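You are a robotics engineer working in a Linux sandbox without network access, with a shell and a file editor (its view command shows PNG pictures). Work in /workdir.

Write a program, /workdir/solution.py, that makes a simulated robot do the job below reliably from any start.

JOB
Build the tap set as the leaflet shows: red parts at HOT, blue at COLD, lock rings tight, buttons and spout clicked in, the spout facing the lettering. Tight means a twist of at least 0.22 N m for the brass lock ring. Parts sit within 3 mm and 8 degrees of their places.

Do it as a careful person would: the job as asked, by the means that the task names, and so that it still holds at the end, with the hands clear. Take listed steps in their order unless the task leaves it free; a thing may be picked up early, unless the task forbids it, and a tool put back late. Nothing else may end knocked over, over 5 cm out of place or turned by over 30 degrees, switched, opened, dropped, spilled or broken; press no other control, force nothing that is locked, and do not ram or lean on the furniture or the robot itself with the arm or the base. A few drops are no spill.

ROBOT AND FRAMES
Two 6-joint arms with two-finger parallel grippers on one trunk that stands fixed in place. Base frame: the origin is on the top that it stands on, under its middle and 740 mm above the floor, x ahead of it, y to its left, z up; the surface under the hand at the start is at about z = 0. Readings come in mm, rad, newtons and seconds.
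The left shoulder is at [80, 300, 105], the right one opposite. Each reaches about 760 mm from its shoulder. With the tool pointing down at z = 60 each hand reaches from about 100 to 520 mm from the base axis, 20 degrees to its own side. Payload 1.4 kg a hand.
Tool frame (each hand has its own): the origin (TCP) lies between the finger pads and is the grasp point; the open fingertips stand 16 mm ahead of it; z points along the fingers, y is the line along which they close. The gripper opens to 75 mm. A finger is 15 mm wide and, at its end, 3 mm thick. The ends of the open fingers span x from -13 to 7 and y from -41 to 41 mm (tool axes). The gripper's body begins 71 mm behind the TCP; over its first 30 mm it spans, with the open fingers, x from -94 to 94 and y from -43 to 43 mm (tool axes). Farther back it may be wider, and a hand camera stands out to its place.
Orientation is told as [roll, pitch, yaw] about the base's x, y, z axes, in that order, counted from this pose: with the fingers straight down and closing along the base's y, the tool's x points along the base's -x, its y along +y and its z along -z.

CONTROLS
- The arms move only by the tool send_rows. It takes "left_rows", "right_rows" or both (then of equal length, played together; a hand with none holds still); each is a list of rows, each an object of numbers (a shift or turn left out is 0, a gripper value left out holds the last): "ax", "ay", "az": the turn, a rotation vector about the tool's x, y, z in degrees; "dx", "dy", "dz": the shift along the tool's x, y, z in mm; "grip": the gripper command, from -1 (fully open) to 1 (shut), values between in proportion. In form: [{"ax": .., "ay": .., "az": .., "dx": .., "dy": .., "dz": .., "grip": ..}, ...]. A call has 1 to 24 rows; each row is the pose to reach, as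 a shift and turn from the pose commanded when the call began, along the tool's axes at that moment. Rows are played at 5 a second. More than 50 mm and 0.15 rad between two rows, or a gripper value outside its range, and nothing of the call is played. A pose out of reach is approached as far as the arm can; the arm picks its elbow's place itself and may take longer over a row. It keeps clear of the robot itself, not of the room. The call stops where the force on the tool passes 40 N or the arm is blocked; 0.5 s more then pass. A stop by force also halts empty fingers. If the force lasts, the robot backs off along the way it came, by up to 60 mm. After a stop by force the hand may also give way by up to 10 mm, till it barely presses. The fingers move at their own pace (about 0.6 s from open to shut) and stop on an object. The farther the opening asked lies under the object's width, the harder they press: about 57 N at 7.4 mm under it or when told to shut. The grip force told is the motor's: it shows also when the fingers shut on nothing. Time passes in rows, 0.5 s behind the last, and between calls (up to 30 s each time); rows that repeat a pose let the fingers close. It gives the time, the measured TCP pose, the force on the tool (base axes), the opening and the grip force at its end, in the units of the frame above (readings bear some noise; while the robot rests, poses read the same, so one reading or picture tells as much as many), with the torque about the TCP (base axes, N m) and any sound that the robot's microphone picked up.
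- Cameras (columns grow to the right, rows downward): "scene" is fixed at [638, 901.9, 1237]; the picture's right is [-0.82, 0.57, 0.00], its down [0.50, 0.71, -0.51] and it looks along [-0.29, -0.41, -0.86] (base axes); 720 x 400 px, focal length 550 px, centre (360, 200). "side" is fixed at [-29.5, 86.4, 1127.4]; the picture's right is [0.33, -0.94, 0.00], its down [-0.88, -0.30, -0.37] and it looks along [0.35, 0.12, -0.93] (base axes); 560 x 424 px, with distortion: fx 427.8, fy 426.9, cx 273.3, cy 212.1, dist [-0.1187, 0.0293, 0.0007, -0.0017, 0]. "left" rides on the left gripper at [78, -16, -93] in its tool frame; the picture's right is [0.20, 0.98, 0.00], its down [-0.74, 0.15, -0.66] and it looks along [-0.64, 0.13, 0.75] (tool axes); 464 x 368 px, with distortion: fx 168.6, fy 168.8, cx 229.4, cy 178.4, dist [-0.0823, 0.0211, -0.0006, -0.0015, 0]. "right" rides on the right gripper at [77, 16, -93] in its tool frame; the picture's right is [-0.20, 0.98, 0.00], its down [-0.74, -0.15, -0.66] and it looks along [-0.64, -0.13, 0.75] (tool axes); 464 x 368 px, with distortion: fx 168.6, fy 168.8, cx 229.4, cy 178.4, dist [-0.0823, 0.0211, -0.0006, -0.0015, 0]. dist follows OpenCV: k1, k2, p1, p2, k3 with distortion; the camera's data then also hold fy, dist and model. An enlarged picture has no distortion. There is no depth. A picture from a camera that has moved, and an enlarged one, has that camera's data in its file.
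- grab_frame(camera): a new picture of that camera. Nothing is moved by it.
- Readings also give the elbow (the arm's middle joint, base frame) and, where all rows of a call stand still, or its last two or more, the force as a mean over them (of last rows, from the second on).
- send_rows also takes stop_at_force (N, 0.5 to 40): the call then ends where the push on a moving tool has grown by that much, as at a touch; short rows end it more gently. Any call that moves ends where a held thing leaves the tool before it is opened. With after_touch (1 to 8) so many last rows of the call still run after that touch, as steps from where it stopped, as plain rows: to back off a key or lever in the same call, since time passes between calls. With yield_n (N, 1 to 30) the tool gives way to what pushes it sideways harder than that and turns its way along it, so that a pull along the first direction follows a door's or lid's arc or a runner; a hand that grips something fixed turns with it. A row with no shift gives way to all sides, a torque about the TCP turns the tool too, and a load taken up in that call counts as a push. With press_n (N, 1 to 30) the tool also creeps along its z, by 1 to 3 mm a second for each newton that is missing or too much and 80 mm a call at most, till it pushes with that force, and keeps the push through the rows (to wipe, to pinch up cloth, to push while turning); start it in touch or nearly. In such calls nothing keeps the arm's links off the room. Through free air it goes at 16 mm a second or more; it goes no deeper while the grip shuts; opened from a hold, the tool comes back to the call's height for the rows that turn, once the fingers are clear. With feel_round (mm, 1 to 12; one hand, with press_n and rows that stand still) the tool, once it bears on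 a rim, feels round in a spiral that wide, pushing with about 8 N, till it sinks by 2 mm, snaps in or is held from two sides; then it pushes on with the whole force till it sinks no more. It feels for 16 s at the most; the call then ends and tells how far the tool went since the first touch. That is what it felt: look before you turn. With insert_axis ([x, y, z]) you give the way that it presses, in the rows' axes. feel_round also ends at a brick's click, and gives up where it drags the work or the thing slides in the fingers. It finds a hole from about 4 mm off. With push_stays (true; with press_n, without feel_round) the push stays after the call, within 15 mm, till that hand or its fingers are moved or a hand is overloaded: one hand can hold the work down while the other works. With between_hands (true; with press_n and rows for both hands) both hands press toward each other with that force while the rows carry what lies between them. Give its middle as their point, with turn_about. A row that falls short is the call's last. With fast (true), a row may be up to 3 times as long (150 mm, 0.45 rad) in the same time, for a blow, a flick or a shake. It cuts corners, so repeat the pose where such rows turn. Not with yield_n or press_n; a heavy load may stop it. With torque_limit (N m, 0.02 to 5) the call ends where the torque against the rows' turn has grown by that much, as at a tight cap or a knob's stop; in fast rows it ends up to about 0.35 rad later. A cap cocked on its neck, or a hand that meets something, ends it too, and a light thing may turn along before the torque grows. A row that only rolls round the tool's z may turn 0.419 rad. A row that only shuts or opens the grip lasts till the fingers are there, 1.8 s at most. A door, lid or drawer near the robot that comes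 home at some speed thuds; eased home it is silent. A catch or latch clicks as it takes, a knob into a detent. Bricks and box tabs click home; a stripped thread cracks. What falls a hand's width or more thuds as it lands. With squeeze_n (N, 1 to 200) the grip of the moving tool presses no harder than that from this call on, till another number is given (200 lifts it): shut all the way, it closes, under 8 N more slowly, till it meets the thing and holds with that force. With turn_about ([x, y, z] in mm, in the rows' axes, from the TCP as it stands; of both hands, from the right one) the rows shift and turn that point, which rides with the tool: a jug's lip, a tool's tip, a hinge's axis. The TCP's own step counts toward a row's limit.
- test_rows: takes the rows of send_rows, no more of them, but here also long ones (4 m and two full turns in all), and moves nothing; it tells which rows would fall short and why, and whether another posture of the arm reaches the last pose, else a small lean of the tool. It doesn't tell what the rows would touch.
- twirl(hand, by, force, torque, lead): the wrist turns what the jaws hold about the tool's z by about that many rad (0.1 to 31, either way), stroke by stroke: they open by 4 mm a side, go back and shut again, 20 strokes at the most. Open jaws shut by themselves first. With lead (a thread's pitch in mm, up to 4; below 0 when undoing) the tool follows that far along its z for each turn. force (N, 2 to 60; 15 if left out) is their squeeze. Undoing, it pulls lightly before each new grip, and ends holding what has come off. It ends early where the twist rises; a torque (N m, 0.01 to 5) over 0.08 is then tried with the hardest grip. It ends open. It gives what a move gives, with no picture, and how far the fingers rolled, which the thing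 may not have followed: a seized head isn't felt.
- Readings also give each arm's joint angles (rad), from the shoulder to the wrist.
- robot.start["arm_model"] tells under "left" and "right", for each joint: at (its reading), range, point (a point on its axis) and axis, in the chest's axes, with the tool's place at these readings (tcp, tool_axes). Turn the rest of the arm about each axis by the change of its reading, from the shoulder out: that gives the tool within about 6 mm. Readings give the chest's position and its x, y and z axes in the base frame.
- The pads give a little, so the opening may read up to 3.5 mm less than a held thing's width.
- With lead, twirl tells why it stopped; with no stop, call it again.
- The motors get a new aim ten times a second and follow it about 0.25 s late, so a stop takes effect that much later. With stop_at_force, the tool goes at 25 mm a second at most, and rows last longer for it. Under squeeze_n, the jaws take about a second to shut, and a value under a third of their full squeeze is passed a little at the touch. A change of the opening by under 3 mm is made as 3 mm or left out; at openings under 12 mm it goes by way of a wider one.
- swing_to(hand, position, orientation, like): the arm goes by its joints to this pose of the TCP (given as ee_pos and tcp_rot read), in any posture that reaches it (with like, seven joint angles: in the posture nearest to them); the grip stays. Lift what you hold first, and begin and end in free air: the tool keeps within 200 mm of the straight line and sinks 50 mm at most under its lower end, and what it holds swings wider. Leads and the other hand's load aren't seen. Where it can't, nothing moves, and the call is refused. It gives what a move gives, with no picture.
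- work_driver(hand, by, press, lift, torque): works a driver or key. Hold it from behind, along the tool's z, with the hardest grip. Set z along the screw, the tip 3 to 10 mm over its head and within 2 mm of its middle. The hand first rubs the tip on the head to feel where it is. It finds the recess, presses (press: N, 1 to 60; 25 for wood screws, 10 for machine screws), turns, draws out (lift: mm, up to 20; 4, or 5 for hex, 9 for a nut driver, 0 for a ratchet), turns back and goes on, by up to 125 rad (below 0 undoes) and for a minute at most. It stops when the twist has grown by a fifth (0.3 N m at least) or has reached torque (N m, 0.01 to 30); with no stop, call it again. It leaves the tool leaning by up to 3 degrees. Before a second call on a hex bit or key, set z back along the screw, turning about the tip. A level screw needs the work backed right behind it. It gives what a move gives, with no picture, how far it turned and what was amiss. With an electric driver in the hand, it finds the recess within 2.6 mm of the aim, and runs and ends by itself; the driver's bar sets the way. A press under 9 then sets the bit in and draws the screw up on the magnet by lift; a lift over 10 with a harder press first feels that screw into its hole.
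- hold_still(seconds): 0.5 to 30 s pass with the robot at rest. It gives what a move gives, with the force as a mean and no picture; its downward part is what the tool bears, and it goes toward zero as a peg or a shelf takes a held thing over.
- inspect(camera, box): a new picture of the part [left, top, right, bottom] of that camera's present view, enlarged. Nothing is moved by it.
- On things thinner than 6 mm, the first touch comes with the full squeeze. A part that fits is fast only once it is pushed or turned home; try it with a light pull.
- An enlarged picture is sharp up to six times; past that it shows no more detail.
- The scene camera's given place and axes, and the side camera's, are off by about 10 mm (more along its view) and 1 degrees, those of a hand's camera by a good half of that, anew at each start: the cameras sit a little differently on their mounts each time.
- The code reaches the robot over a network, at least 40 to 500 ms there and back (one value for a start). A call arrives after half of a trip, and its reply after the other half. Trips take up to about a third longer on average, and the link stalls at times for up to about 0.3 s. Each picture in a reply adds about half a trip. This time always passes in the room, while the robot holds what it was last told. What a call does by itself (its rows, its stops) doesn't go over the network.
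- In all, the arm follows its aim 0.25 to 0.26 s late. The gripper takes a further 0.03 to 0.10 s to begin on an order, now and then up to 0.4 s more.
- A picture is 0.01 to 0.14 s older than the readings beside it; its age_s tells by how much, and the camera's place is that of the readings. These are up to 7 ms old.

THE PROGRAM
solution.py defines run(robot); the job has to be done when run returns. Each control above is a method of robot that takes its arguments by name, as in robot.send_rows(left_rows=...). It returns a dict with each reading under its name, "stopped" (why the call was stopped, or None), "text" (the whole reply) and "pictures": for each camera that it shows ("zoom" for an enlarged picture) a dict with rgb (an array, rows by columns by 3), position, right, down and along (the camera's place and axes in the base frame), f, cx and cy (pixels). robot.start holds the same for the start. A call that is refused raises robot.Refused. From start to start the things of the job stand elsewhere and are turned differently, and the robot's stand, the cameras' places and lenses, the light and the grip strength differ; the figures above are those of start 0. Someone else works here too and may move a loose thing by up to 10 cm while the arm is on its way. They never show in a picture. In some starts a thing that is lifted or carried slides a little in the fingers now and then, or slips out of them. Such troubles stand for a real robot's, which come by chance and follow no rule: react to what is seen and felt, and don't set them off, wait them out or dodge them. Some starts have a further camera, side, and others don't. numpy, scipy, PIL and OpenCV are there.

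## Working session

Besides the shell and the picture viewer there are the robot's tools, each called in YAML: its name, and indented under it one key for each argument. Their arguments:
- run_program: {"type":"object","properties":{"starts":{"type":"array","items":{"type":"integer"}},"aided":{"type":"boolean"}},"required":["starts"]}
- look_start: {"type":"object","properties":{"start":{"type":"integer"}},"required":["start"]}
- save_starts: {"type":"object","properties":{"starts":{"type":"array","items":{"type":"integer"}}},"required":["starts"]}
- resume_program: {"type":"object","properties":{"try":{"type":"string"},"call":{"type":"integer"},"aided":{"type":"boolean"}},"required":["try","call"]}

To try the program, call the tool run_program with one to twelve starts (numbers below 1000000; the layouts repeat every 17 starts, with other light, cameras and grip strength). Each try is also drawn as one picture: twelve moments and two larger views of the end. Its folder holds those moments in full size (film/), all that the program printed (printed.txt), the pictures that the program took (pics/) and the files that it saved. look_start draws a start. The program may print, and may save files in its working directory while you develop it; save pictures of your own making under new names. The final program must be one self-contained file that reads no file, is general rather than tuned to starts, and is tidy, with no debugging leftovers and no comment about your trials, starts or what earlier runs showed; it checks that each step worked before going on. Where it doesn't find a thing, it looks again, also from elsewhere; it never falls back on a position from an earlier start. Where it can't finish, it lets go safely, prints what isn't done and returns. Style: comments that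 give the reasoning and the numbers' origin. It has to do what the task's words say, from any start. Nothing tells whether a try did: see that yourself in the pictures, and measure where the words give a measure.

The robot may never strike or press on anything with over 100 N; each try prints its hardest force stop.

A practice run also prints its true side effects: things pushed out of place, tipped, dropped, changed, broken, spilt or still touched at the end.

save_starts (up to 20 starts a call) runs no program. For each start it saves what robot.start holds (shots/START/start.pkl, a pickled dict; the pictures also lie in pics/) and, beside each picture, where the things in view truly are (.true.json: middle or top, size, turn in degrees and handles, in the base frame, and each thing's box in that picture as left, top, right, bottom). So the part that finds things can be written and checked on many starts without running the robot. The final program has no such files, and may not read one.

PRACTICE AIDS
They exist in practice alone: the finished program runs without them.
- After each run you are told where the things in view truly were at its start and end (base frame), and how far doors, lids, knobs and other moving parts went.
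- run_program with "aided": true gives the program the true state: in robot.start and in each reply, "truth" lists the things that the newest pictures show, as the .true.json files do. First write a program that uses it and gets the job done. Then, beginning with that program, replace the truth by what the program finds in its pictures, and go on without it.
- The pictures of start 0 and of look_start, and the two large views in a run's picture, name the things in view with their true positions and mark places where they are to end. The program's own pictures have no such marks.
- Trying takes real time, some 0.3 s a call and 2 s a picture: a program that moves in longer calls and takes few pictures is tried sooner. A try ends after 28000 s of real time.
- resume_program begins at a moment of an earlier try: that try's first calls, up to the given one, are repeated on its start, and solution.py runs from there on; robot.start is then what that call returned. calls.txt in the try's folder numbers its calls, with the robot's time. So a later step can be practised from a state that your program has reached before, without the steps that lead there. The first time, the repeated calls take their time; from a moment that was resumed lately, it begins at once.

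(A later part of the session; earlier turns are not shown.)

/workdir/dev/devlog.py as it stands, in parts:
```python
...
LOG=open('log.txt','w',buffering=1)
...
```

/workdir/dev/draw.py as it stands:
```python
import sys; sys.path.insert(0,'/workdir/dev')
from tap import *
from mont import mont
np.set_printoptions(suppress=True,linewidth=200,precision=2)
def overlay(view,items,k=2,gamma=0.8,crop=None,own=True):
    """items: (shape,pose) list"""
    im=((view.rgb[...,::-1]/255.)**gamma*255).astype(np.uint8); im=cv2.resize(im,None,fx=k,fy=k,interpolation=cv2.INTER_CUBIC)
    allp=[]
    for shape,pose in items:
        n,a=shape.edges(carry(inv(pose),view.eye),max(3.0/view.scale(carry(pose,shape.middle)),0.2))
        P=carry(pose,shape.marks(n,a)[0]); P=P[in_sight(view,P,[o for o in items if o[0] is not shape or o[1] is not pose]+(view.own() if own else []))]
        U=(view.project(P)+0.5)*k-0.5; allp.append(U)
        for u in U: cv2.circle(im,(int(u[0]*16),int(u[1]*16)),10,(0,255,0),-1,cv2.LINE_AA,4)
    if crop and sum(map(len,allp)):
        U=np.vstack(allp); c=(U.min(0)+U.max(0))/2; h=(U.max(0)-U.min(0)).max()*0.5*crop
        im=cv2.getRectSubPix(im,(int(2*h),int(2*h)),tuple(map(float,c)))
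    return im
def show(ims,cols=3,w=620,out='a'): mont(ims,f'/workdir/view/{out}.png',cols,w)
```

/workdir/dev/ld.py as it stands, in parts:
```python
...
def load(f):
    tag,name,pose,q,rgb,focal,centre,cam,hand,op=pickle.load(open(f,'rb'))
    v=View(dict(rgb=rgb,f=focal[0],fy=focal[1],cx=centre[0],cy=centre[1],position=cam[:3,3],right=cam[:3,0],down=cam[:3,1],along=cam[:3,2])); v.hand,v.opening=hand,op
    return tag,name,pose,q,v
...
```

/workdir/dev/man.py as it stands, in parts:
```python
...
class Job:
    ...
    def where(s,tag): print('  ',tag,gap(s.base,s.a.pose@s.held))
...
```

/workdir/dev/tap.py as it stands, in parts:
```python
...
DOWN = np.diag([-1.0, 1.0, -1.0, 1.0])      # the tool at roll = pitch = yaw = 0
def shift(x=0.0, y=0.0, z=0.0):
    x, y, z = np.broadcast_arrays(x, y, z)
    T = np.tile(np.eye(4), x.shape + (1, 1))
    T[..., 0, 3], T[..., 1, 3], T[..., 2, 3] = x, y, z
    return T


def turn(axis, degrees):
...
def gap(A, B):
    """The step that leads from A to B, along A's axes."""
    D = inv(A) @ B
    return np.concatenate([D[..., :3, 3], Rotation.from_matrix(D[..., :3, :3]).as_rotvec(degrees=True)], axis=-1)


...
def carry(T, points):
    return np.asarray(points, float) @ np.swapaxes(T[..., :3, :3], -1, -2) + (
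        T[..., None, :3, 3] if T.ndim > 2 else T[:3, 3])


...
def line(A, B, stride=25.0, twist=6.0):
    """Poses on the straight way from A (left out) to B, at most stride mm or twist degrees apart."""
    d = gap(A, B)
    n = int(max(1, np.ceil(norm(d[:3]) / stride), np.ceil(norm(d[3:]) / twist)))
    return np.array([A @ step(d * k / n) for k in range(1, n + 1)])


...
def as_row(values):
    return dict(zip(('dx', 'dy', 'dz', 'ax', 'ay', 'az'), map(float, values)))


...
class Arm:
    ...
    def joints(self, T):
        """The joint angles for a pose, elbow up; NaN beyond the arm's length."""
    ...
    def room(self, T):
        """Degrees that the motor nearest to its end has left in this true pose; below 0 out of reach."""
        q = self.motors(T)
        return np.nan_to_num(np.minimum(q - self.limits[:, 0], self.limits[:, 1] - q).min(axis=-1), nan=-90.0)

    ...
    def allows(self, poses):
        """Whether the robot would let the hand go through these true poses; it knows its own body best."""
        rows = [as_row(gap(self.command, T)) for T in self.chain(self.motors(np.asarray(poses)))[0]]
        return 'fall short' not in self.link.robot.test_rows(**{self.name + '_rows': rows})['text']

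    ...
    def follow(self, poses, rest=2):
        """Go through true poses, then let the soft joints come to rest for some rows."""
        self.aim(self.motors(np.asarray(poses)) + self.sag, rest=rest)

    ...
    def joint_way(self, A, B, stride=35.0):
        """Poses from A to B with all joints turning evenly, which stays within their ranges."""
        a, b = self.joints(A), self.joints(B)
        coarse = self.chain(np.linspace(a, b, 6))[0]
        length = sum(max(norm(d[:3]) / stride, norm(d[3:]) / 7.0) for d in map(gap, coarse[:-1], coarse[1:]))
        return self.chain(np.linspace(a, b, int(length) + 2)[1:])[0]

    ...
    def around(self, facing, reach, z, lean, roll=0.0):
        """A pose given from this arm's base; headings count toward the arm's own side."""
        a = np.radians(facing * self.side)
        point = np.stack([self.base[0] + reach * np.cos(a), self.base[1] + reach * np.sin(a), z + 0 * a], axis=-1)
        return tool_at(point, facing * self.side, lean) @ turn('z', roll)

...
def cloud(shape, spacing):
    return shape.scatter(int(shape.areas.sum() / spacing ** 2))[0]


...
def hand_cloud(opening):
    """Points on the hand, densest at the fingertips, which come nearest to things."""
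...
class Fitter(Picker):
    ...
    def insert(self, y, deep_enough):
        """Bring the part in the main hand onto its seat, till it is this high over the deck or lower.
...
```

```bash
cd /workdir && for s in 0 5 7 2; do echo == $s; awk '/ hot /{p=1} p' runs/026_start$s/log.txt | grep -v -E " (seed|try|scan|stroke|tight) " | cut -c1-170 | head -70; done
```

```text
== 0
 179 hot 3543
 179 STEP red valve 100.00
 179 grip left red valve [407.64 294.84  38.07] lean 0.51
 186 #77 seen red valve 0.67 [-0.18 -2.45 -3.01 -0.16  0.52 -1.37]
 195 #78 held red valve 0.67 [-1.16  0.66  0.58 -0.06  0.2   1.34] [ 0.47  0.66 58.44]
 200 #79 held red valve 0.68 [-0.11 -0.   -0.17 -0.14  0.3  -1.31] [ 0.58  0.66 58.61]
 200 #80 seat seat 0.70 [-0.7  -0.35  0.23 -0.07  0.5  -0.05]
 209 low [ 0.52 -0.63 -8.67 -0.04 -0.2  -0.27]
 213 #81 seen red valve 0.69 [-0.06  0.06  0.29  0.09  0.31  1.19]
 213 #82 seat seat 0.73 [-0.57 -0.89  0.48  0.05  0.46 -0.07]
 213 confirm [ 0.05 -0.14 -0.03 -0.07  0.14  0.94]
 213 STEP blue valve -100.00
 213 grip left blue valve [121.54 460.81  38.02] lean 0.17
 218 #83 seen blue valve 0.69 [-1.55 -0.68  0.68 -0.03  0.4  -0.53]
 226 #84 held blue valve 0.66 [-0.43  0.88  0.5   0.25 -0.36  0.96] [-0.22  0.88 58.64]
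 234 #85 held blue valve 0.68 [-0.1  -0.13 -0.25 -0.27  0.35 -0.35] [-0.12  0.75 58.89]
 234 #86 seat seat 0.71 [-0.84 -0.27 -0.76  0.18  0.36 -0.07]
 246 low [ 0.31  0.42 -8.41  0.05 -0.09  0.09]
 250 #87 seen blue valve 0.72 [-0.06 -0.11  0.4  -0.05  0.38 -0.34]
 250 #88 seat seat 0.74 [-0.54  0.15 -0.42  0.16  0.47 -0.  ]
 250 confirm [-0.58 -0.08  0.25  0.02  0.18 -0.31]
 250 STEP lock ring 100.00
 250 grip left lock ring [233.46 542.     8.37] lean 1.20
 257 #89 seen lock ring 0.66 [-1.34 -1.43 -2.14 -0.09  0.47  2.17]
 269 #90 held lock ring 0.63 [-1.58 -0.34  1.12 -0.26  0.86  1.47] [-0.2   0.99 15.15]
 277 #91 held lock ring 0.64 [-0.03 -0.03  0.02  0.    0.08  0.88] [-0.15  0.99 15.12]
 277 #92 seat seat 0.69 [-0.59 -0.66  0.41  0.11  0.47 -0.05]
 291 low [ 0.53  0.38  7.86  0.05 -0.17 -0.07]
 420 >> send_rows {'stopped': 'stopped in row 12 (left hand): the torque grew by the amount asked; the commanded pose is now the measured one'}
 441 #93 seen lock ring 0.73 [ 0.03  0.62 -0.6   0.51 -0.31  2.55]
 441 #94 seat seat 0.71 [-0.66 -0.8   0.75  0.02  0.61 -0.1 ]
 441 confirm [ 0.01  0.79 -0.95  0.67 -0.34  2.6 ]
 441 STEP lock ring -100.00
 441 grip left lock ring [361.59 611.87   8.12] lean 0.40
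 447 #95 seen lock ring 0.68 [-1.79 -1.34 -5.4   0.12  0.17 -0.78]
 462 #96 held lock ring 0.65 [-1.6  -0.08  0.16 -0.02  0.74  0.32] [ 1.38  0.97 15.37]
 472 #97 held lock ring 0.66 [-0.05  0.03  0.01  0.03  0.11  0.25] [ 1.41  1.02 15.36]
 472 #98 seat seat 0.62 [-0.28  0.37 -0.35  0.39  0.13  0.01]
 489 low [ 1.11  0.82  7.68  0.65 -0.67  0.12]
 619 >> send_rows {'stopped': 'stopped in row 15 (left hand): the torque grew by the amount asked; the commanded pose is now the measured one'}
 636 #99 seen lock ring 0.74 [ 0.15  0.08 -1.05  0.15 -0.16 -0.28]
 636 #100 seat seat 0.71 [-0.87  0.08 -0.77  0.29  0.46 -0.11]
 636 confirm [-0.01  0.71 -0.63  0.49 -0.12 -0.16]
 636 STEP bell cover 100.00
 636 grip left bell cover [196.77 296.55  19.24] lean 22.58
 643 >> send_rows {'left hand out of reach, approached as far as the arm can': "row 19 (row 19: the arm would meet the robot's body; short by 26.0 mm and 0.087 rad)"}
 643 TROUBLE the left arm stopped: out of reach
 659 FOUND bell cover [196.55 296.22  19.04]
 659 STEP bell cover 100.00
 659 TROUBLE neither hand can take the bell cover where it lies
 662 STEP bell cover 100.00
 662 TROUBLE neither hand can take the bell cover where it lies
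 664 STEP bell cover 100.00
 664 TROUBLE neither hand can take the bell cover where it lies
 666 STEP bell cover 100.00
 666 TROUBLE neither hand can take the bell cover where it lies
 668 STEP bell cover 100.00
 668 TROUBLE neither hand can take the bell cover where it lies
Traceback (most recent call last):
  File "/workdir/dev/devlog.py", line 40, in g
    try: f(robot)
         ~^^^^^^^
  File "solution.py", line 6, in run
    j=J(robot); j.build()
                ~~~~~~~^^
  File "/workdir/dev/tap.py", line 1968, in build
    self.attempt(*step)
    ~~~~~~~~~~~~^^^^^^^
  File "/workdir/dev/tap.py", line 1955, in attempt
    raise Trouble('the %s is not fitted' % kind.name)
== 5
 148 hot 3649
 148 STEP red valve 100.00
 148 grip right red valve [ 218.3  -251.25   38.08] lean 0.55
 159 #61 seen red valve 0.66 [-1.16 -1.7   0.4  -0.19  0.34 -2.87]
 171 #62 held red valve 0.66 [-0.41 -0.47  0.98 -0.34  0.17 -0.72] [ 0.03 -0.47 58.55]
 176 #63 held red valve 0.69 [-0.03  0.1  -0.2   0.41  0.24 -0.93] [ 0.06 -0.37 58.75]
 176 #64 seat seat 0.72 [-0.12 -0.69 -0.31 -0.05  0.55 -0.17]
 188 low [ 0.51  0.23 -9.14  0.03 -0.02 -0.04]
 192 #65 seen red valve 0.68 [-0.55  0.5   0.75 -0.01  0.21  1.71]
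 192 #66 seat seat 0.74 [-0.47 -0.08 -0.41 -0.09  0.61 -0.03]
 192 confirm [-0.02 -0.16  0.21 -0.    0.19  1.53]
 192 STEP blue valve -100.00
 192 TROUBLE neither hand can take the blue valve where it lies
 194 STEP blue valve -100.00
 194 TROUBLE neither hand can take the blue valve where it lies
 196 STEP blue valve -100.00
 196 TROUBLE neither hand can take the blue valve where it lies
 198 STEP blue valve -100.00
 198 TROUBLE neither hand can take the blue valve where it lies
 199 STEP blue valve -100.00
 199 TROUBLE neither hand can take the blue valve where it lies
 201 STEP blue valve -100.00
 201 TROUBLE neither hand can take the blue valve where it lies
Traceback (most recent call last):
  File "/workdir/dev/devlog.py", line 40, in g
    try: f(robot)
         ~^^^^^^^
  File "solution.py", line 6, in run
    j=J(robot); j.build()
                ~~~~~~~^^
  File "/workdir/dev/tap.py", line 1968, in build
    self.attempt(*step)
    ~~~~~~~~~~~~^^^^^^^
  File "/workdir/dev/tap.py", line 1955, in attempt
    raise Trouble('the %s is not fitted' % kind.name)
tap.Trouble: the blue valve is not fitted
== 7
 180 hot 3782
 180 STEP red valve 100.00
 180 grip right red valve [67.31 53.36 38.04] lean 52.73
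 190 #63 seen red valve 0.74 [-1.66 -1.11  2.25  0.59  0.46 -4.18]
 200 #64 held red valve 0.69 [ 0.56 -0.93  0.44 -0.29  0.01 -0.08] [44.69 -0.56 41.85]
 213 #65 held red valve 0.65 [-0.35  1.34 -1.43  1.3   0.58 -3.1 ] [45.03 -0.21 43.78]
 213 #66 seat seat 0.68 [-1.95  0.35  0.11  0.09  0.4  -0.03]
 222 low [ 0.68  1.19 -8.39  0.38  0.28 -0.3 ]
 226 #67 seen red valve 0.68 [-1.22 -0.87  0.08 -0.33 -0.31 -0.46]
 226 #68 seat seat 0.69 [-1.64  0.33  0.12  0.01  0.2  -0.07]
 226 confirm [-0.38  0.37  0.28 -0.16  0.17 -0.94]
 226 STEP blue valve -100.00
 226 grip right blue valve [ 407.12 -101.65   38.1 ] lean 6.92
 231 #69 seen blue valve 0.68 [ 2.17  0.44 -2.9   0.3   0.1  -0.41]
 247 #70 held blue valve 0.57 [-0.9   1.04  0.29  0.25  0.08  0.81] [ 9.26 -0.9  59.05]
 253 #71 held blue valve 0.70 [ 0.15 -0.05 -0.17  0.11 -0.28  0.3 ] [ 9.23 -0.75 59.23]
 253 #72 seat seat 0.74 [-0.06  0.51 -0.53 -0.06  0.42 -0.02]
 261 low [ 0.3   0.22 -8.16 -0.17 -0.15  0.12]
 265 #73 seen blue valve 0.72 [ 0.02  0.38  0.52  0.36  0.29 -0.86]
 265 #74 seat seat 0.74 [-0.39  0.61 -0.34 -0.11  0.42  0.1 ]
 265 confirm [-0.18  0.24  0.74  0.18 -0.02 -0.96]
 265 STEP lock ring 100.00
 265 grip right lock ring [267.03 145.34   8.42] lean 7.56
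 273 #75 seen lock ring 0.70 [ 2.35 -1.4  -5.16 -1.52 -0.91  2.17]
Traceback (most recent call last):
  File "/workdir/dev/devlog.py", line 40, in g
    try: f(robot)
         ~^^^^^^^
  File "solution.py", line 6, in run
    j=J(robot); j.build()
                ~~~~~~~^^
  File "/workdir/dev/tap.py", line 1968, in build
    self.attempt(*step)
    ~~~~~~~~~~~~^^^^^^^
  File "/workdir/dev/tap.py", line 1948, in attempt
    step(kind, y)
    ~~~~^^^^^^^^^
  File "/workdir/dev/tap.py", line 1835, in fit_ring
    thing = self.fetch(kind, y)
  File "/workdir/dev/tap.py", line 1718, in fetch
    if self.take(self.main, thing, number):
       ~~~~~~~~~^^^^^^^^^^^^^^^^^^^^^^^^^^
  File "/workdir/dev/tap.py", line 1666, in take
    self.close_on(arm, thing, seen, number)
    ~~~~~~~~~~~~~^^^^^^^^^^^^^^^^^^^^^^^^^^
  File "/workdir/dev/tap.py", line 1644, in close_on
    if not arm.allows([goal, raised(arm, goal)]):
           ~~~~~~~~~~^^^^^^^^^^^^^^^^^^^^^^^^^^^
  File "/workdir/dev/tap.py", line 342, in allows
    rows = [as_row(gap(self.command, T)) for T in self.chain(self.motors(np.asarray(poses)))[0]]
                   ~~~^^^^^^^^^^^^^^^^^
  File "/workdir/dev/tap.py", line 43, in gap
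    return np.concatenate([D[..., :3, 3], Rotation.from_matrix(D[..., :3, :3]).as_rotvec(degrees=True)], axis=-1)
                                          ~~~~~~~~~~~~~~~~~~~~^^^^^^^^^^^^^^^^
  File "scipy/spatial/transform/_rotation.pyx", line 1159, in scipy.spatial.transform._rotation.Rotation.from_matrix
numpy.linalg.LinAlgError: SVD did not converge
== 2
 185 hot 3931
 185 STEP red valve 100.00
 185 grip right red valve [ 414.2  -226.44   38.08] lean 0.54
 192 #69 seen red valve 0.68 [ 0.16 -0.8  -3.8   0.02  0.49 -3.53]
 199 #70 held red valve 0.71 [-0.65 -0.31  0.06 -0.3   0.18  1.25] [ 1.73 -0.31 59.27]
 204 #71 held red valve 0.70 [ 0.    0.03 -0.23  0.11  0.23  0.12] [ 1.73 -0.28 59.5 ]
 204 #72 seat seat 0.75 [-0.82 -0.25 -1.24 -0.11  0.76  0.02]
 212 low [ 0.52 -0.62 -8.82 -0.06 -0.01 -0.05]
 216 #73 seen red valve 0.71 [-0.27  0.69  1.06 -0.03  0.14 -1.44]
 216 #74 seat seat 0.76 [-0.79 -0.37 -1.05 -0.14  0.78  0.  ]
 216 confirm [-0.09  0.18  0.55 -0.06  0.11 -1.48]
 216 STEP blue valve -100.00
 216 grip right blue valve [547.77 -20.47  38.08] lean 37.11
 221 #75 seen blue valve 0.73 [ 0.41  2.35 -9.54  0.58  0.64 -2.3 ]
 221 grip right blue valve [546.62 -18.64  38.19] lean 36.44
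 225 #76 seen blue valve 0.73 [-0.11 -0.43 -9.92 -0.01  0.1  -1.7 ]
 225 grip right blue valve [546.68 -18.99  38.2 ] lean 36.32
 228 #77 seen blue valve 0.72 [-0.04 -0.3  -9.63 -0.02 -0.05 -0.3 ]
 228 grip right blue valve [546.6  -19.29  38.19] lean 36.36
 231 #78 seen blue valve 0.72 [ 0.41 -0.22 -9.43  0.   -0.1  -0.17]
 231 grip right blue valve [546.76 -19.22  38.18] lean 36.45
 234 #79 seen blue valve 0.74 [ 0.21 -0.29 -9.25 -0.03  0.04  1.89]
 234 grip right blue valve [546.89 -19.25  38.19] lean 36.44
 238 #80 seen blue valve 0.72 [-0.28 -1.64 -9.27  0.04  0.08 -1.65]
 238 grip right blue valve [547.81 -20.54  38.2 ] lean 36.33
 241 #81 seen blue valve 0.73 [ 0.17  0.03 -9.41 -0.02 -0.04  0.95]
 241 grip right blue valve [547.63 -20.45  38.19] lean 36.38
 244 #82 seen blue valve 0.72 [ 0.12 -0.32 -9.63  0.04 -0.   -0.58]
 244 TROUBLE no grip on the blue valve lets it be fitted
 255 FOUND blue valve [543.6  -19.75  38.11]
 255 STEP blue valve -100.00
 255 grip right blue valve [543.6  -19.75  38.11] lean 36.90
 262 #86 seen blue valve 0.73 [ 1.01 -4.52 -9.65  0.52  0.45 -5.89]
 262 grip right blue valve [548.24 -21.45  38.19] lean 36.38
 265 #87 seen blue valve 0.73 [ 1.15  2.14 -9.85 -0.    0.03 -1.45]
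 265 grip right blue valve [547.11 -19.22  38.2 ] lean 36.33
 269 #88 seen blue valve 0.72 [ 0.13  0.16 -9.41 -0.03 -0.04 -0.12]
 269 grip right blue valve [546.8  -19.08  38.19] lean 36.37
 272 #89 seen blue valve 0.72 [-0.05 -0.4  -9.61  0.   -0.04  0.23]
 272 grip right blue valve [546.82 -19.45  38.19] lean 36.41
 275 #90 seen blue valve 0.72 [ 0.15 -0.28 -9.63 -0.03  0.1   1.35]
 275 grip right blue valve [546.92 -19.5   38.19] lean 36.33
 278 #91 seen blue valve 0.73 [ 0.2  -0.37 -9.61  0.06  0.01 -1.13]
 278 grip right blue valve [547.13 -19.66  38.2 ] lean 36.31
 282 #92 seen blue valve 0.73 [ 0.28  0.3  -9.65 -0.01  0.04 -0.51]
 282 grip right blue valve [546.85 -19.28  38.2 ] lean 36.26
 285 #93 seen blue valve 0.73 [ 0.2   0.08 -9.72  0.   -0.13  0.8 ]
 285 TROUBLE no grip on the blue valve lets it be fitted
 295 FOUND blue valve [545.46 -22.43  38.1 ]
 295 STEP blue valve -100.00
 295 grip right blue valve [545.46 -22.43  38.1 ] lean 29.46
 301 #97 seen blue valve 0.71 [ 2.64 -1.42 -9.68  0.51  0.51 -2.99]
 301 grip right blue valve [548.54 -21.16  38.19] lean 36.41
 305 #98 seen blue valve 0.73 [-0.4  -0.03 -9.41  0.03 -0.01 -1.42]
 305 grip right blue valve [548.08 -21.54  38.2 ] lean 36.40
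 308 #99 seen blue valve 0.73 [ 0.32  0.24 -9.28 -0.11 -0.01  1.13]
 308 grip right blue valve [547.81 -21.12  38.19] lean 36.43
 311 #100 seen blue valve 0.73 [ 0.32 -0.1  -9.33  0.05 -0.09 -1.4 ]
 311 grip right blue valve [547.86 -21.05  38.18] lean 36.50
 314 #101 seen blue valve 0.73 [-0.08  0.2  -9.23 -0.04  0.11  1.82]
 314 grip right blue valve [547.47 -20.92  38.19] lean 36.42
 318 #102 seen blue valve 0.73 [ 0.26 -0.98 -9.17  0.06  0.01 -0.64]
 318 grip right blue valve [548.2  -21.41  38.19] lean 36.40
 321 #103 seen blue valve 0.73 [ 0.02 -0.05 -9.47  0.   -0.02 -1.21]
 321 grip right blue valve [548.01 -21.47  38.19] lean 36.40
 324 #104 seen blue valve 0.73 [ 0.32  0.16 -9.4  -0.04  0.    1.45]
 324 TROUBLE no grip on the blue valve lets it be fitted
 334 FOUND blue valve [544.33 -23.69  38.12]
 334 STEP blue valve -100.00
 334 grip right blue valve [544.33 -23.69  38.12] lean 29.23
```

```bash
cd /workdir && cat > solution.py <<'E'
import sys; sys.path.insert(0,'/workdir/dev')
from devlog import *
class J(Dev,Fitter): pass
@guarded
def run(robot):
    j=J(robot); arm=j.arms[0]
    arm.follow(line(arm.pose, shift(z=45) @ arm.pose @ turn('y', -10)), 0)
    arm.follow(arm.joint_way(arm.pose, arm.around(0, 230, 200, 10)), 3)
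    print(arm.limits, arm.links, arm.wrist, arm.shoulder, arm.base, file=LOG)
    R=np.random.default_rng(1); out=[]
    while len(out)<900:
        f,r,z,lean,d,roll=R.uniform([-130,60,10,0,-180,-120],[100,260,200,55,180,120])
        if R.random()<.5: d*=.3
        T=arm.around(f,r,z,0); T=shift(*T[:3,3])@turn('z',f+d)@turn('y',-lean)@turn('z',-d)@DOWN@turn('z',roll)
        if not arm.room(T)>2: continue
        try: t=robot.test_rows(left_rows=[as_row(gap(arm.command,P)) for P in (arm.around(f,230,200,10),T)])['text']
        except robot.Refused as e: t='REFUSED '+str(e)
        out.append((T,arm.joints(T),t))
    pickle.dump(out,open('probe.pkl','wb'))
E
```

```text
(no output)
```

run_program:
  starts: [0]

```text
start 0: the program ran to its end; ended at 138 s after 902 calls; force stops 0; side effects: none; picture: runs/027_start0/film.png
truly, at the start (base frame, mm): red valve middle [408.0, 296.0, 38.0], turned -75.0 degrees; silver bell cover middle [196.0, 299.0, 19.0], turned 8.0 degrees; gold cross handle middle [221.0, -167.0, 11.0], turned -112.0 degrees; blue valve middle [121.0, 463.0, 38.0], turned 43.0 degrees; silver bell cover middle [314.0, -90.0, 19.0], turned 147.0 degrees; gold cross handle middle [223.0, -69.0, 11.0], turned -10.0 degrees; gold spout collar middle [613.0, 480.0, 7.0], turned 3.0 degrees; brass lock ring middle [361.0, 613.0, 8.0], turned 37.0 degrees; red button middle [118.0, 378.0, 6.0], turned 78.0 degrees; brass lock ring middle [233.0, 543.0, 8.0], turned -80.0 degrees; blue button middle [121.0, 122.0, 6.0], turned -175.0 degrees; silver spout middle [406.0, 413.0, 14.0], turned 96.0 degrees; valve block middle [294.0, 455.0, 13.0], turned -90.0 degrees; tap set leaflet middle [560.0, 102.0, 133.0],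 turned -88.0 degrees
truly, at the end (base frame, mm): red valve middle [408.0, 296.0, 38.0], turned -75.0 degrees; silver bell cover middle [196.0, 299.0, 19.0], turned 8.0 degrees; gold cross handle middle [221.0, -167.0, 11.0], turned -112.0 degrees; blue valve middle [121.0, 463.0, 38.0], turned 43.0 degrees; silver bell cover middle [314.0, -90.0, 19.0], turned 147.0 degrees; gold cross handle middle [223.0, -69.0, 11.0], turned -10.0 degrees; gold spout collar middle [613.0, 480.0, 7.0], turned 3.0 degrees; brass lock ring middle [361.0, 613.0, 8.0], turned 37.0 degrees; red button middle [118.0, 378.0, 6.0], turned 78.0 degrees; brass lock ring middle [233.0, 543.0, 8.0], turned -80.0 degrees; blue button middle [121.0, 122.0, 6.0], turned -175.0 degrees; silver spout middle [406.0, 413.0, 14.0], turned 96.0 degrees; valve block middle [294.0, 455.0, 13.0], turned -90.0 degrees; tap set leaflet middle [560.0, 102.0, 133.0], turned -88.0 degrees
```

```bash
cd /workdir && cat runs/027_start0/log.txt; python3 - <<'E'
import sys,pickle,collections,re; sys.path.insert(0,'dev')
from tap import *
np.set_printoptions(suppress=True,linewidth=200,precision=1)
D=pickle.load(open('runs/027_start0/probe.pkl','rb'))
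print(collections.Counter(re.sub(r'[\d.]+','#',t)[:170] for _,_,t in D).most_common(12))
bad=np.array(["robot's body" in t for _,_,t in D]); ok=np.array(['fall short' not in t for _,_,t in D])
T=np.array([d[0] for d in D]); q=np.array([d[1] for d in D])
print(bad.sum(),ok.sum())
for Ti,qi,t in [d for d,b in zip(D,bad) if b][:25]: print(Ti[:3,3]-[60,300,0],qi,re.findall(r'row \d: [^)]*',t))
E
```

```text
[[-173.    148.  ]
 [ -87.99  118.01]
 [ -11.78  161.22]
 [ -74.24  101.76]
 [ -88.     88.  ]
 [-118.    118.  ]] [np.float64(264.0361149539964), np.float64(252.1816408860883), np.float64(73.93416558095467)] [ -44.07   -0.08 -166.35] 20.00099997500125 [ 60.  299.9 105. ]
[('every row is in reach', 537), ("left hand would fall short: row # (row #: the arm would meet the robot's body; short by # mm and # rad; no clear posture reaches the last pose from here)", 102), ("left hand would fall short: row # (row #: the arm would meet the robot's body; short by # mm and # rad; no clear posture reaches the last pose from here; it does with the", 99), ('left hand would fall short: row #, # (row #: joint # at its end (# is at the shoulder); short by # mm and # rad; another posture of the arm reaches the last pose)', 59), ('left hand would fall short: row #, # (row #: joint # at its end (# is at the shoulder); short by # mm and # rad; no clear posture reaches the last pose from here)', 35), ('left hand would fall short: row #, # (row #: joint # at its end (# is at the shoulder); short by # mm and # rad; no clear posture reaches the last pose from here; it does', 30), ('left hand would fall short: row # (row #: joint # at its end (# is at the shoulder); short by # mm and # rad; another posture of the arm reaches the last pose)', 20), ('left hand would fall short: row # (row #: joint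 # at its end (# is at the shoulder); short by # mm and # rad; no clear posture reaches the last pose from here; it does wi', 6), ("left hand would fall short: row # (row #: the arm would meet the robot's body; short by # mm and # rad; another posture of the arm reaches the last pose)", 6), ('left hand would fall short: row # (row #: joint # at its end (# is at the shoulder); short by # mm and # rad; no clear posture reaches the last pose from here)', 2), ("left hand would fall short: row #, # (row #: the arm would meet the robot's body; short by # mm and # rad; no clear posture reaches the last pose from here; it does with ", 2), ('left hand would fall short: row # (row #: joint #, # at its end (# is at the shoulder); short by # mm and # rad; another posture of the arm reaches the last pose)', 1)]
210 537
[137.7 -99.7  15.2] [-35.7 -62.2 153.6  47.9  -8.9 -37.4] ["row 2: the arm would meet the robot's body; short by 20.0 mm and 0.087 rad; no clear posture reaches the last pose from here; it does with the tool turned by [0.0, 0.244, -0.087] rad about the base axes"]
[ -13.5 -253.7  108.1] [-104.7   -2.6   97.9   81.1   -5.3   54.9] ["row 2: the arm would meet the robot's body; short by 81.0 mm and 1.012 rad; no clear posture reaches the last pose from here; it does with the tool turned by [-0.087, 0.244, -0.035] rad about the base axes"]
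[   2.6 -139.3   11.1] [-56.6 -34.3 143.6  63.5  12.6 -63. ] ["row 2: the arm would meet the robot's body; short by 48.0 mm and 0.384 rad; no clear posture reaches the last pose from here"]
[113.  120.3  38.3] [ 99.7 -21.3 143.8  55.3  53.    2.6] ["row 2: the arm would meet the robot's body; short by 31.0 mm and 0.227 rad; no clear posture reaches the last pose from here; it does with the tool turned by [-0.279, 0.349, -0.262] rad about the base axes"]
[ 4.6 64.3 32.4] [106.1 -55.1 140.6  85.6  17.7  42.6] ["row 2: the arm would meet the robot's body; short by 99.0 mm and 0.209 rad; no clear posture reaches the last pose from here"]
[  41.8 -110.1   28.6] [-117.9  -59.9  148.1   71.8  -36.3  -16.5] ["row 2: the arm would meet the robot's body; short by 99.0 mm and 0.349 rad; no clear posture reaches the last pose from here"]
[91.  43.1 77.1] [ 95.8 -43.9 136.1  91.4  29.7 -19.3] ["row 2: the arm would meet the robot's body; short by 41.0 mm and 0.367 rad; no clear posture reaches the last pose from here"]
[132.2  66.5  89.1] [ 50.6 -53.2 132.7  70.5  26.2  19.9] ["row 2: the arm would meet the robot's body; short by 40.0 mm and 0.157 rad; no clear posture reaches the last pose from here; it does with the tool turned by [-0.384, 0.209, -0.297] rad about the base axes"]
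[ 127.7 -107.2   40. ] [-31.2 -23.7 128.5  63.    9.2   1.3] ["row 2: the arm would meet the robot's body; short by 20.0 mm and 0.017 rad; no clear posture reaches the last pose from here; it does with the tool turned by [-0.052, 0.244, -0.07] rad about the base axes"]
[174.6  -6.6  35. ] [-15.8 -49.7 145.   50.5 -20.8 -25.6] ["row 2: the arm would meet the robot's body; short by 4.0 mm and 0.017 rad; no clear posture reaches the last pose from here; it does with the tool turned by [-0.07, 0.244, 0.0] rad about the base axes"]
[16.7 77.7 81.5] [ 49.6 -50.5 129.2  92.4 -23.6 -45.8] ["row 2: the arm would meet the robot's body; short by 5.0 mm and 0.017 rad; no clear posture reaches the last pose from here; it does with the tool turned by [-0.157, -0.192, -0.035] rad about the base axes"]
[68.3 52.4 72. ] [-55.9  -4.4 138.7  91.5 -27.7  12.7] ["row 2: the arm would meet the robot's body; short by 56.0 mm and 0.646 rad; no clear posture reaches the last pose from here"]
[ 65.4 -17.   29.5] [-57.9 -55.7 142.3  88.9 -28.5 -58.5] ["row 2: the arm would meet the robot's body; short by 80.0 mm and 0.157 rad; no clear posture reaches the last pose from here"]
[ 77.4 -78.7  31.1] [-55.1 -18.4 128.9  82.2 -20.6 -75.6] ["row 2: the arm would meet the robot's body; short by 11.0 mm and 0.07 rad; no clear posture reaches the last pose from here; it does with the tool turned by [-0.087, 0.227, 0.07] rad about the base axes"]
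[72.1 81.3 66. ] [116.6 -10.4 134.4  87.5  44.7  30.7] ["row 2: the arm would meet the robot's body; short by 54.0 mm and 0.367 rad; no clear posture reaches the last pose from here"]
[ 43.9 118.8  70.6] [ 77.7 -78.6 141.7  76.8  18.6  58.3] ["row 2: the arm would meet the robot's body; short by 35.0 mm and 0.227 rad; no clear posture reaches the last pose from here"]
[  65.4 -121.    41.9] [-83.3 -29.3 132.   75.3  -3.6  66.7] ["row 2: the arm would meet the robot's body; short by 17.0 mm and 0.14 rad; no clear posture reaches the last pose from here"]
[ 87.8 124.6  60.2] [117.7 -57.  150.1  66.8  50.3 -16.1] ["row 2: the arm would meet the robot's body; short by 16.0 mm and 0.14 rad; no clear posture reaches the last pose from here; it does with the tool turned by [-0.419, 0.175, -0.244] rad about the base axes"]
[-3.6 61.3 92.7] [ 87.2 -56.8 126.6  97.5   9.2  49.3] ["row 2: the arm would meet the robot's body; short by 44.0 mm and 0.209 rad; no clear posture reaches the last pose from here"]
[ 35.4 -92.   79.8] [-41.8 -43.  128.1  94.2   0.5 -81.5] ["row 2: the arm would meet the robot's body; short by 25.0 mm and 0.262 rad; no clear posture reaches the last pose from here"]
[  21.9 -124.1   33.8] [-98.2 -29.3 133.3  74.  -25.8 -56.5] ["row 2: the arm would meet the robot's body; short by 8.0 mm and 0.035 rad; no clear posture reaches the last pose from here; it does with the tool turned by [-0.017, 0.524, -0.07] rad about the base axes"]
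[ 45.9 112.1  17.4] [107.1  11.3 124.5  75.9  29.5   7.6] ["row 2: the arm would meet the robot's body; short by 30.0 mm and 0.157 rad; no clear posture reaches the last pose from here; it does with the tool turned by [-0.209, -0.105, -0.122] rad about the base axes"]
[ 58.2 102.5  55.3] [ 43.7 -67.2 141.2  72.5 -11.2   2.2] ["row 2: the arm would meet the robot's body; short by 77.0 mm and 0.227 rad; no clear posture reaches the last pose from here"]
[130.3  89.6 138.2] [ 83.1 -41.9 124.5  81.8  50.   18.1] ["row 2: the arm would meet the robot's body; short by 7.0 mm and 0.052 rad; no clear posture reaches the last pose from here; it does with the tool turned by [-0.14, 0.14, -0.157] rad about the base axes"]
[109.8  19.7  32.8] [ 27.1 -26.6 132.5  76.   -0.  -47.5] ["row 2: the arm would meet the robot's body; short by 13.0 mm and 0.07 rad; no clear posture reaches the last pose from here; it does with the tool turned by [-0.244, 0.07, 0.0] rad about the base axes"]
```

```bash
cd /workdir && cat > dev/selfc.py <<'E'
import sys,pickle,collections,re; sys.path.insert(0,'dev')
from tap import *
from scipy.optimize import minimize, differential_evolution
np.set_printoptions(suppress=True,linewidth=200,precision=1)
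D=pickle.load(open('runs/027_start0/probe.pkl','rb'))
D=[d for d in D if ("robot's body" in d[2] and 'row 1' not in d[2] and abs(d[1][0])<85) or 'fall short' not in d[2]]
bad=np.array(["robot's body" in t for _,_,t in D])
T=np.array([d[0] for d in D]); q=np.array([d[1] for d in D])
L=turn('z',-q[:,0])@shift(-60,-300,0)@T
print(len(D),bad.sum())
def score(d):
    o=np.argsort(d); b=bad[o]; err=np.cumsum(~b)+(b.sum()-np.cumsum(b)); k=err.argmin(); return err[k],d[o][k],d[bad].max(),(d[~bad]<d[bad].max()).sum()
def cap(P,x,z0,z1): return np.hypot(np.hypot(P[...,0]-x,P[...,1]),P[...,2]-np.clip(P[...,2],z0,z1)).min(-1)
for op in (75,):
    H=hand_cloud(op)
    for name,pts in (('all',H),('bulk',H[H[:,2]<-60]),('axis',np.linspace([-44,0,-166],[0,0,0],12)),('axis2',np.linspace([-44,0,-166],[-44,0,-70],12))):
        P=carry(L,pts)
        best=min(((score(cap(P,x,0,z1)),x,z1) for x in (0,10,20,30) for z1 in (60,80,105,130,160)),key=lambda r:r[0][0])
        print(name,best)
def f(v):
    P=carry(L,np.linspace([v[0],0,v[1]],[v[2],0,v[3]],8)); d=cap(P,v[4],0,v[5])-v[6]
    return np.mean(np.logaddexp(0,np.where(bad,d,-d)/3)),d
r=differential_evolution(lambda v:f(v)[0],[(-80,20),(-260,-100),(-80,40),(-120,20),(-10,40),(40,200),(50,140)],seed=0,maxiter=60,tol=1e-3)
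d=f(r.x)[1]; print(r.x,r.fun,score(d)); 
for k in np.argsort(-d*bad)[:8]: print(d[k].round(),L[k,:3,3],q[k],re.findall(r'short by [^;]*',D[k][2]))
E
python3 dev/selfc.py
```

```text
680 143
all ((np.int64(39), np.float64(58.31757753399687), np.float64(96.87950030227628), np.int64(150)), 0, 80)
bulk ((np.int64(47), np.float64(49.33677755677087), np.float64(94.90344405805035), np.int64(202)), 10, 105)
axis ((np.int64(56), np.float64(104.9476102429206), np.float64(165.7497946730036), np.int64(207)), 20, 80)
axis2 ((np.int64(55), np.float64(153.27721154390593), np.float64(227.23002094912314), np.int64(251)), 0, 60)
[ -80.  -100.    21.8  -87.2   40.   122.2   83. ] 0.272052571281049 (np.int64(42), np.float64(-2.1068962869835133), np.float64(38.479733499075934), np.int64(150))
38.0 [135.6 -26.5  37.5] [-68.6  -3.2 118.6  82.6  -3.5 -56.7] ['short by 17.0 mm and 0.122 rad']
37.0 [148.1  53.4  22.8] [ 74.4 -18.9 131.1  69.9  -3.7  75.8] ['short by 11.0 mm and 0.105 rad']
26.0 [97.9 33.7 87. ] [ 28.9  -5.7 114.2  98.4  -0.4  47.6] ['short by 7.0 mm and 0.052 rad']
22.0 [173.4  -3.5  38.4] [-76.4 -40.3 137.9  62.  -13.1 -74. ] ['short by 3.0 mm and 0.017 rad']
19.0 [181.6  91.5  12.2] [ 58.  -24.4 143.2  36.4 -31.2   8.2] ['short by 40.0 mm and 0.157 rad']
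18.0 [ 80.7 117.3 159.4] [  2.2 -54.4 122.7  86.7 -44.8   0.3] ['short by 4.0 mm and 0.035 rad']
17.0 [ 86.7  28.9 123.1] [ 19.8 -39.  116.3  98.2   0.5  43.6] ['short by 14.0 mm and 0.087 rad']
13.0 [127.7  51.   41.9] [-83.3 -29.3 132.   75.3  -3.6  66.7] ['short by 17.0 mm and 0.14 rad']
```

```bash
cd /workdir && cat >> dev/selfc.py <<'E'
print('---')
short=np.array([float((re.findall(r'short by ([\d.]+)',d[2]) or [0])[0]) for d in D])
W=shift(-60,-300,0)@T
H=hand_cloud(75); fing=H[H[:,2]>-66]
def box(P,lo,hi): return norm(np.maximum(np.maximum(lo-P,P-hi),0),axis=-1).min(-1)
F={}
for n,pts in (('fing',fing),('body',cloud(BODY,12)),('cam',cloud(CAMERA,12)),('wrist',cloud(WRIST,12))):
    F[n+' plate']=box(carry(W,pts),np.array([-45,-102,0]),np.array([45,102,20]))
    F[n+' col']=cap(carry(W,pts),0,0,70)
    F[n+' sh']=cap(carry(L,pts),20,105,105)
    a=np.radians(q[:,1]); u=np.stack([np.sin(a),0*a,np.cos(a)],-1)[:,None]; P=carry(L,pts)-[20,0,105]
    F[n+' up']=norm(P-np.clip((P*u).sum(-1),0,200)[...,None]*u,axis=-1).min(-1)
hit=np.zeros(len(D),bool)
for k,v in F.items():
    s=np.sort(v[~bad]); print(k,s[:6],'catches',(v[bad]<s[1]).sum()); hit|=v<s[1]
print('unexplained',(bad&~hit).sum())
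for k in np.flatnonzero(bad&~hit): print(short[k],L[k,:3,3],q[k],{n:int(v[k]-np.sort(v[~bad])[1]) for n,v in F.items() if v[k]-np.sort(v[~bad])[1]<12})
E
python3 dev/selfc.py | sed -n '/---/,$p' | cut -c1-260
```

```text
---
fing plate [ 0.   6.8 15.8 18.6 18.8 22.1] catches 32
fing col [66.1 67.3 67.8 70.9 73.8 74.4] catches 70
fing sh [44.8 46.2 46.9 47.2 47.6 52.2] catches 68
fing up [44.8 46.2 46.9 47.2 47.6 52.2] catches 68
body plate [ 9.3 35.8 37.  43.4 44.4 48.2] catches 8
body col [70.8 75.5 76.5 77.3 79.6 80.9] catches 61
body sh [38.9 42.2 42.6 47.6 51.8 52. ] catches 56
body up [38.9 42.2 42.6 47.6 51.8 52. ] catches 57
cam plate [ 4.  13.  20.4 21.2 28.3 28.3] catches 12
cam col [29.5 41.6 41.9 42.3 48.8 49.2] catches 37
cam sh [15.2 18.9 23.1 24.2 25.  28.6] catches 25
cam up [ 4.4  7.  15.2 17.4 18.9 21.6] catches 30
wrist plate [52.5 66.1 71.9 73.6 75.5 81.9] catches 5
wrist col [66.7 74.  75.4 84.7 85.2 86.7] catches 14
wrist sh [30.5 35.1 36.5 47.5 50.2 54.5] catches 14
wrist up [30.5 35.1 36.5 47.5 50.2 54.3] catches 16
unexplained 28
20.0 [164.8 -25.5  40. ] [-31.2 -23.7 128.5  63.    9.2   1.3] {}
7.0 [ 104.6 -118.6  138.2] [ 83.1 -41.9 124.5  81.8  50.   18.1] {'cam sh': 5}
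9.0 [125.5 -23.   93.1] [-51.4 -37.9 122.9  80.7   8.    0.3] {'cam up': 11}
41.0 [151.3  13.1  33.4] [ 81.7 -29.9 133.   63.2   1.2  21.9] {'cam col': 3, 'cam sh': 2}
22.0 [148.6 108.4  66.3] [ 53.1 -19.8 129.   65.  -46.2 -22.4] {}
4.0 [134.  -13.5 119.8] [ 35.6 -56.1 125.   77.1   2.9  -6.5] {'cam sh': 8, 'cam up': 9}
5.0 [162.6 -49.1 151.4] [ 24.1 -56.2 123.3  69.3  20.9  14.4] {}
11.0 [148.1  53.4  22.8] [ 74.4 -18.9 131.1  69.9  -3.7  75.8] {'fing plate': 7}
13.0 [141.4  37.1 116.9] [-17.1 -46.1 122.4  77.  -13.2  -1.4] {}
28.0 [166.1   9.9  26.1] [-83.5 -58.4 148.9  59.6  11.5  84.4] {'fing plate': 0, 'body plate': 8, 'body col': 6, 'body sh': 6, 'body up': 6, 'wrist col': 7, 'wrist sh': 11, 'wrist up': 11}
23.0 [175.   31.3  53.6] [ 63.9 -31.3 130.3  60.3  -8.6   8.4] {'cam sh': 8}
15.0 [150.2  19.7  55.6] [ 62.3 -19.5 122.5  73.   -6.1   2.4] {}
36.0 [156.4  26.4  35.4] [ 38.7 -34.5 135.4  60.8  -2.   28. ] {'cam col': 11}
9.0 [111.   89.2  58.4] [ 11.9 -45.8 138.5  74.6 -18.3  62.6] {'fing col': 4, 'body col': 10}
35.0 [131.4 128.9  54.7] [-56.1  -9.5 132.   62.2 -53.5 -10.7] {'cam col': 8, 'cam sh': 7}
17.0 [135.6 -26.5  37.5] [-68.6  -3.2 118.6  82.6  -3.5 -56.7] {'fing plate': 7}
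17.0 [144.8  -1.3  50.3] [ 82.1 -52.5 138.8  73.7  15.2  88.1] {'fing plate': 2, 'fing col': 6}
7.0 [112.5  75.7 144.5] [ 23.6 -53.9 121.   82.7 -27.    0.4] {}
30.0 [134.9 -12.5  42.1] [ 30.4 -48.4 138.6  68.4  15.   46.2] {'fing col': 5, 'fing sh': 7, 'fing up': 7, 'body col': 3, 'body sh': 6, 'body up': 6}
8.0 [129.9  32.4  70.3] [ 84.1 -27.2 123.6  80.9  -0.3  45.4] {}
13.0 [ 80.6 110.6 166.4] [-72.5 -58.  120.7  88.1 -46.  -17.4] {}
29.0 [168.2 -41.9  60.7] [ 77.7 -40.5 134.   61.2  22.9  34. ] {'cam sh': 11}
34.0 [189.7  28.5  58. ] [-22.9 -51.7 142.4  49.2  -2.6  28.4] {}
6.0 [116.8  18.8  39.5] [-46.7 -25.4 129.6  77.8   5.7  54. ] {'fing plate': 5, 'fing col': 4, 'fing sh': 0, 'fing up': 0}
26.0 [157.9  18.4  18.9] [ 38.9 -22.7 132.7  59.1  -9.6 -12.4] {'cam col': 6, 'cam sh': 2}
3.0 [173.4  -3.5  38.4] [-76.4 -40.3 137.9  62.  -13.1 -74. ] {}
4.0 [ 80.7 117.3 159.4] [  2.2 -54.4 122.7  86.7 -44.8   0.3] {}
6.0 [98.5 10.4 67.4] [ 82.5 -39.3 128.7  83.4 -11.9 -33.6] {'fing col': 10, 'fing sh': 2, 'fing up': 2, 'cam sh': 10}
```

```bash
cd /workdir && cat >> dev/selfc.py <<'E'
print('===')
rest=(F['fing plate']>24)&(F['fing col']>76)&(F['body col']>80)&(F['fing sh']>53)&(F['body sh']>50)
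print(rest.sum(),(bad&rest).sum())
def f(v):
    P=carry(L,np.array([[v[0],0,v[1]]]))[:,0]; 
    a=np.radians(q[:,1]); u=np.stack([np.sin(a),0*a,np.cos(a)],-1); Q=P-[20,0,105]
    d=np.minimum(np.hypot(np.hypot(P[:,0]-v[2],P[:,1]),P[:,2]-np.clip(P[:,2],0,v[3]))-v[4], norm(Q-np.clip((Q*u).sum(-1),0,200)[:,None]*u,axis=-1)-v[5])
    return np.mean(np.logaddexp(0,np.where(bad,d,-d)/2)[rest]),d
r=differential_evolution(lambda v:f(v)[0],[(0,140),(-200,-20),(-10,40),(40,200),(30,140),(0,120)],seed=0,maxiter=150,tol=1e-4)
d=f(r.x)[1]; print(r.x,r.fun,np.sort(d[bad&rest])[-8:],np.sort(d[~bad&rest])[:12])
for k in np.argsort(-d*bad*rest)[:6]: print(d[k].round(),short[k],L[k,:3,3],q[k])
E
python3 dev/selfc.py | sed -n '/===/,$p' | cut -c1-260
```

```text
===
553 38
[  40.8 -117.5    1.3  145.    81.4   86.6] 0.14837620633621004 [ 2.6  3.1  3.2  3.7  6.8 12.  34.4 42.8] [-11.4  -8.   -5.1  -4.2  -4.   -3.9  -3.4  -0.4   0.2   0.2   0.5   0.9]
43.0 3.0 [173.4  -3.5  38.4] [-76.4 -40.3 137.9  62.  -13.1 -74. ]
34.0 8.0 [129.9  32.4  70.3] [ 84.1 -27.2 123.6  80.9  -0.3  45.4]
12.0 15.0 [150.2  19.7  55.6] [ 62.3 -19.5 122.5  73.   -6.1   2.4]
7.0 8.0 [137.7  96.9  50.4] [-74.3 -29.8 135.5  67.2 -47.7 -61.9]
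4.0 40.0 [181.6  91.5  12.2] [ 58.  -24.4 143.2  36.4 -31.2   8.2]
3.0 20.0 [164.8 -25.5  40. ] [-31.2 -23.7 128.5  63.    9.2   1.3]
```

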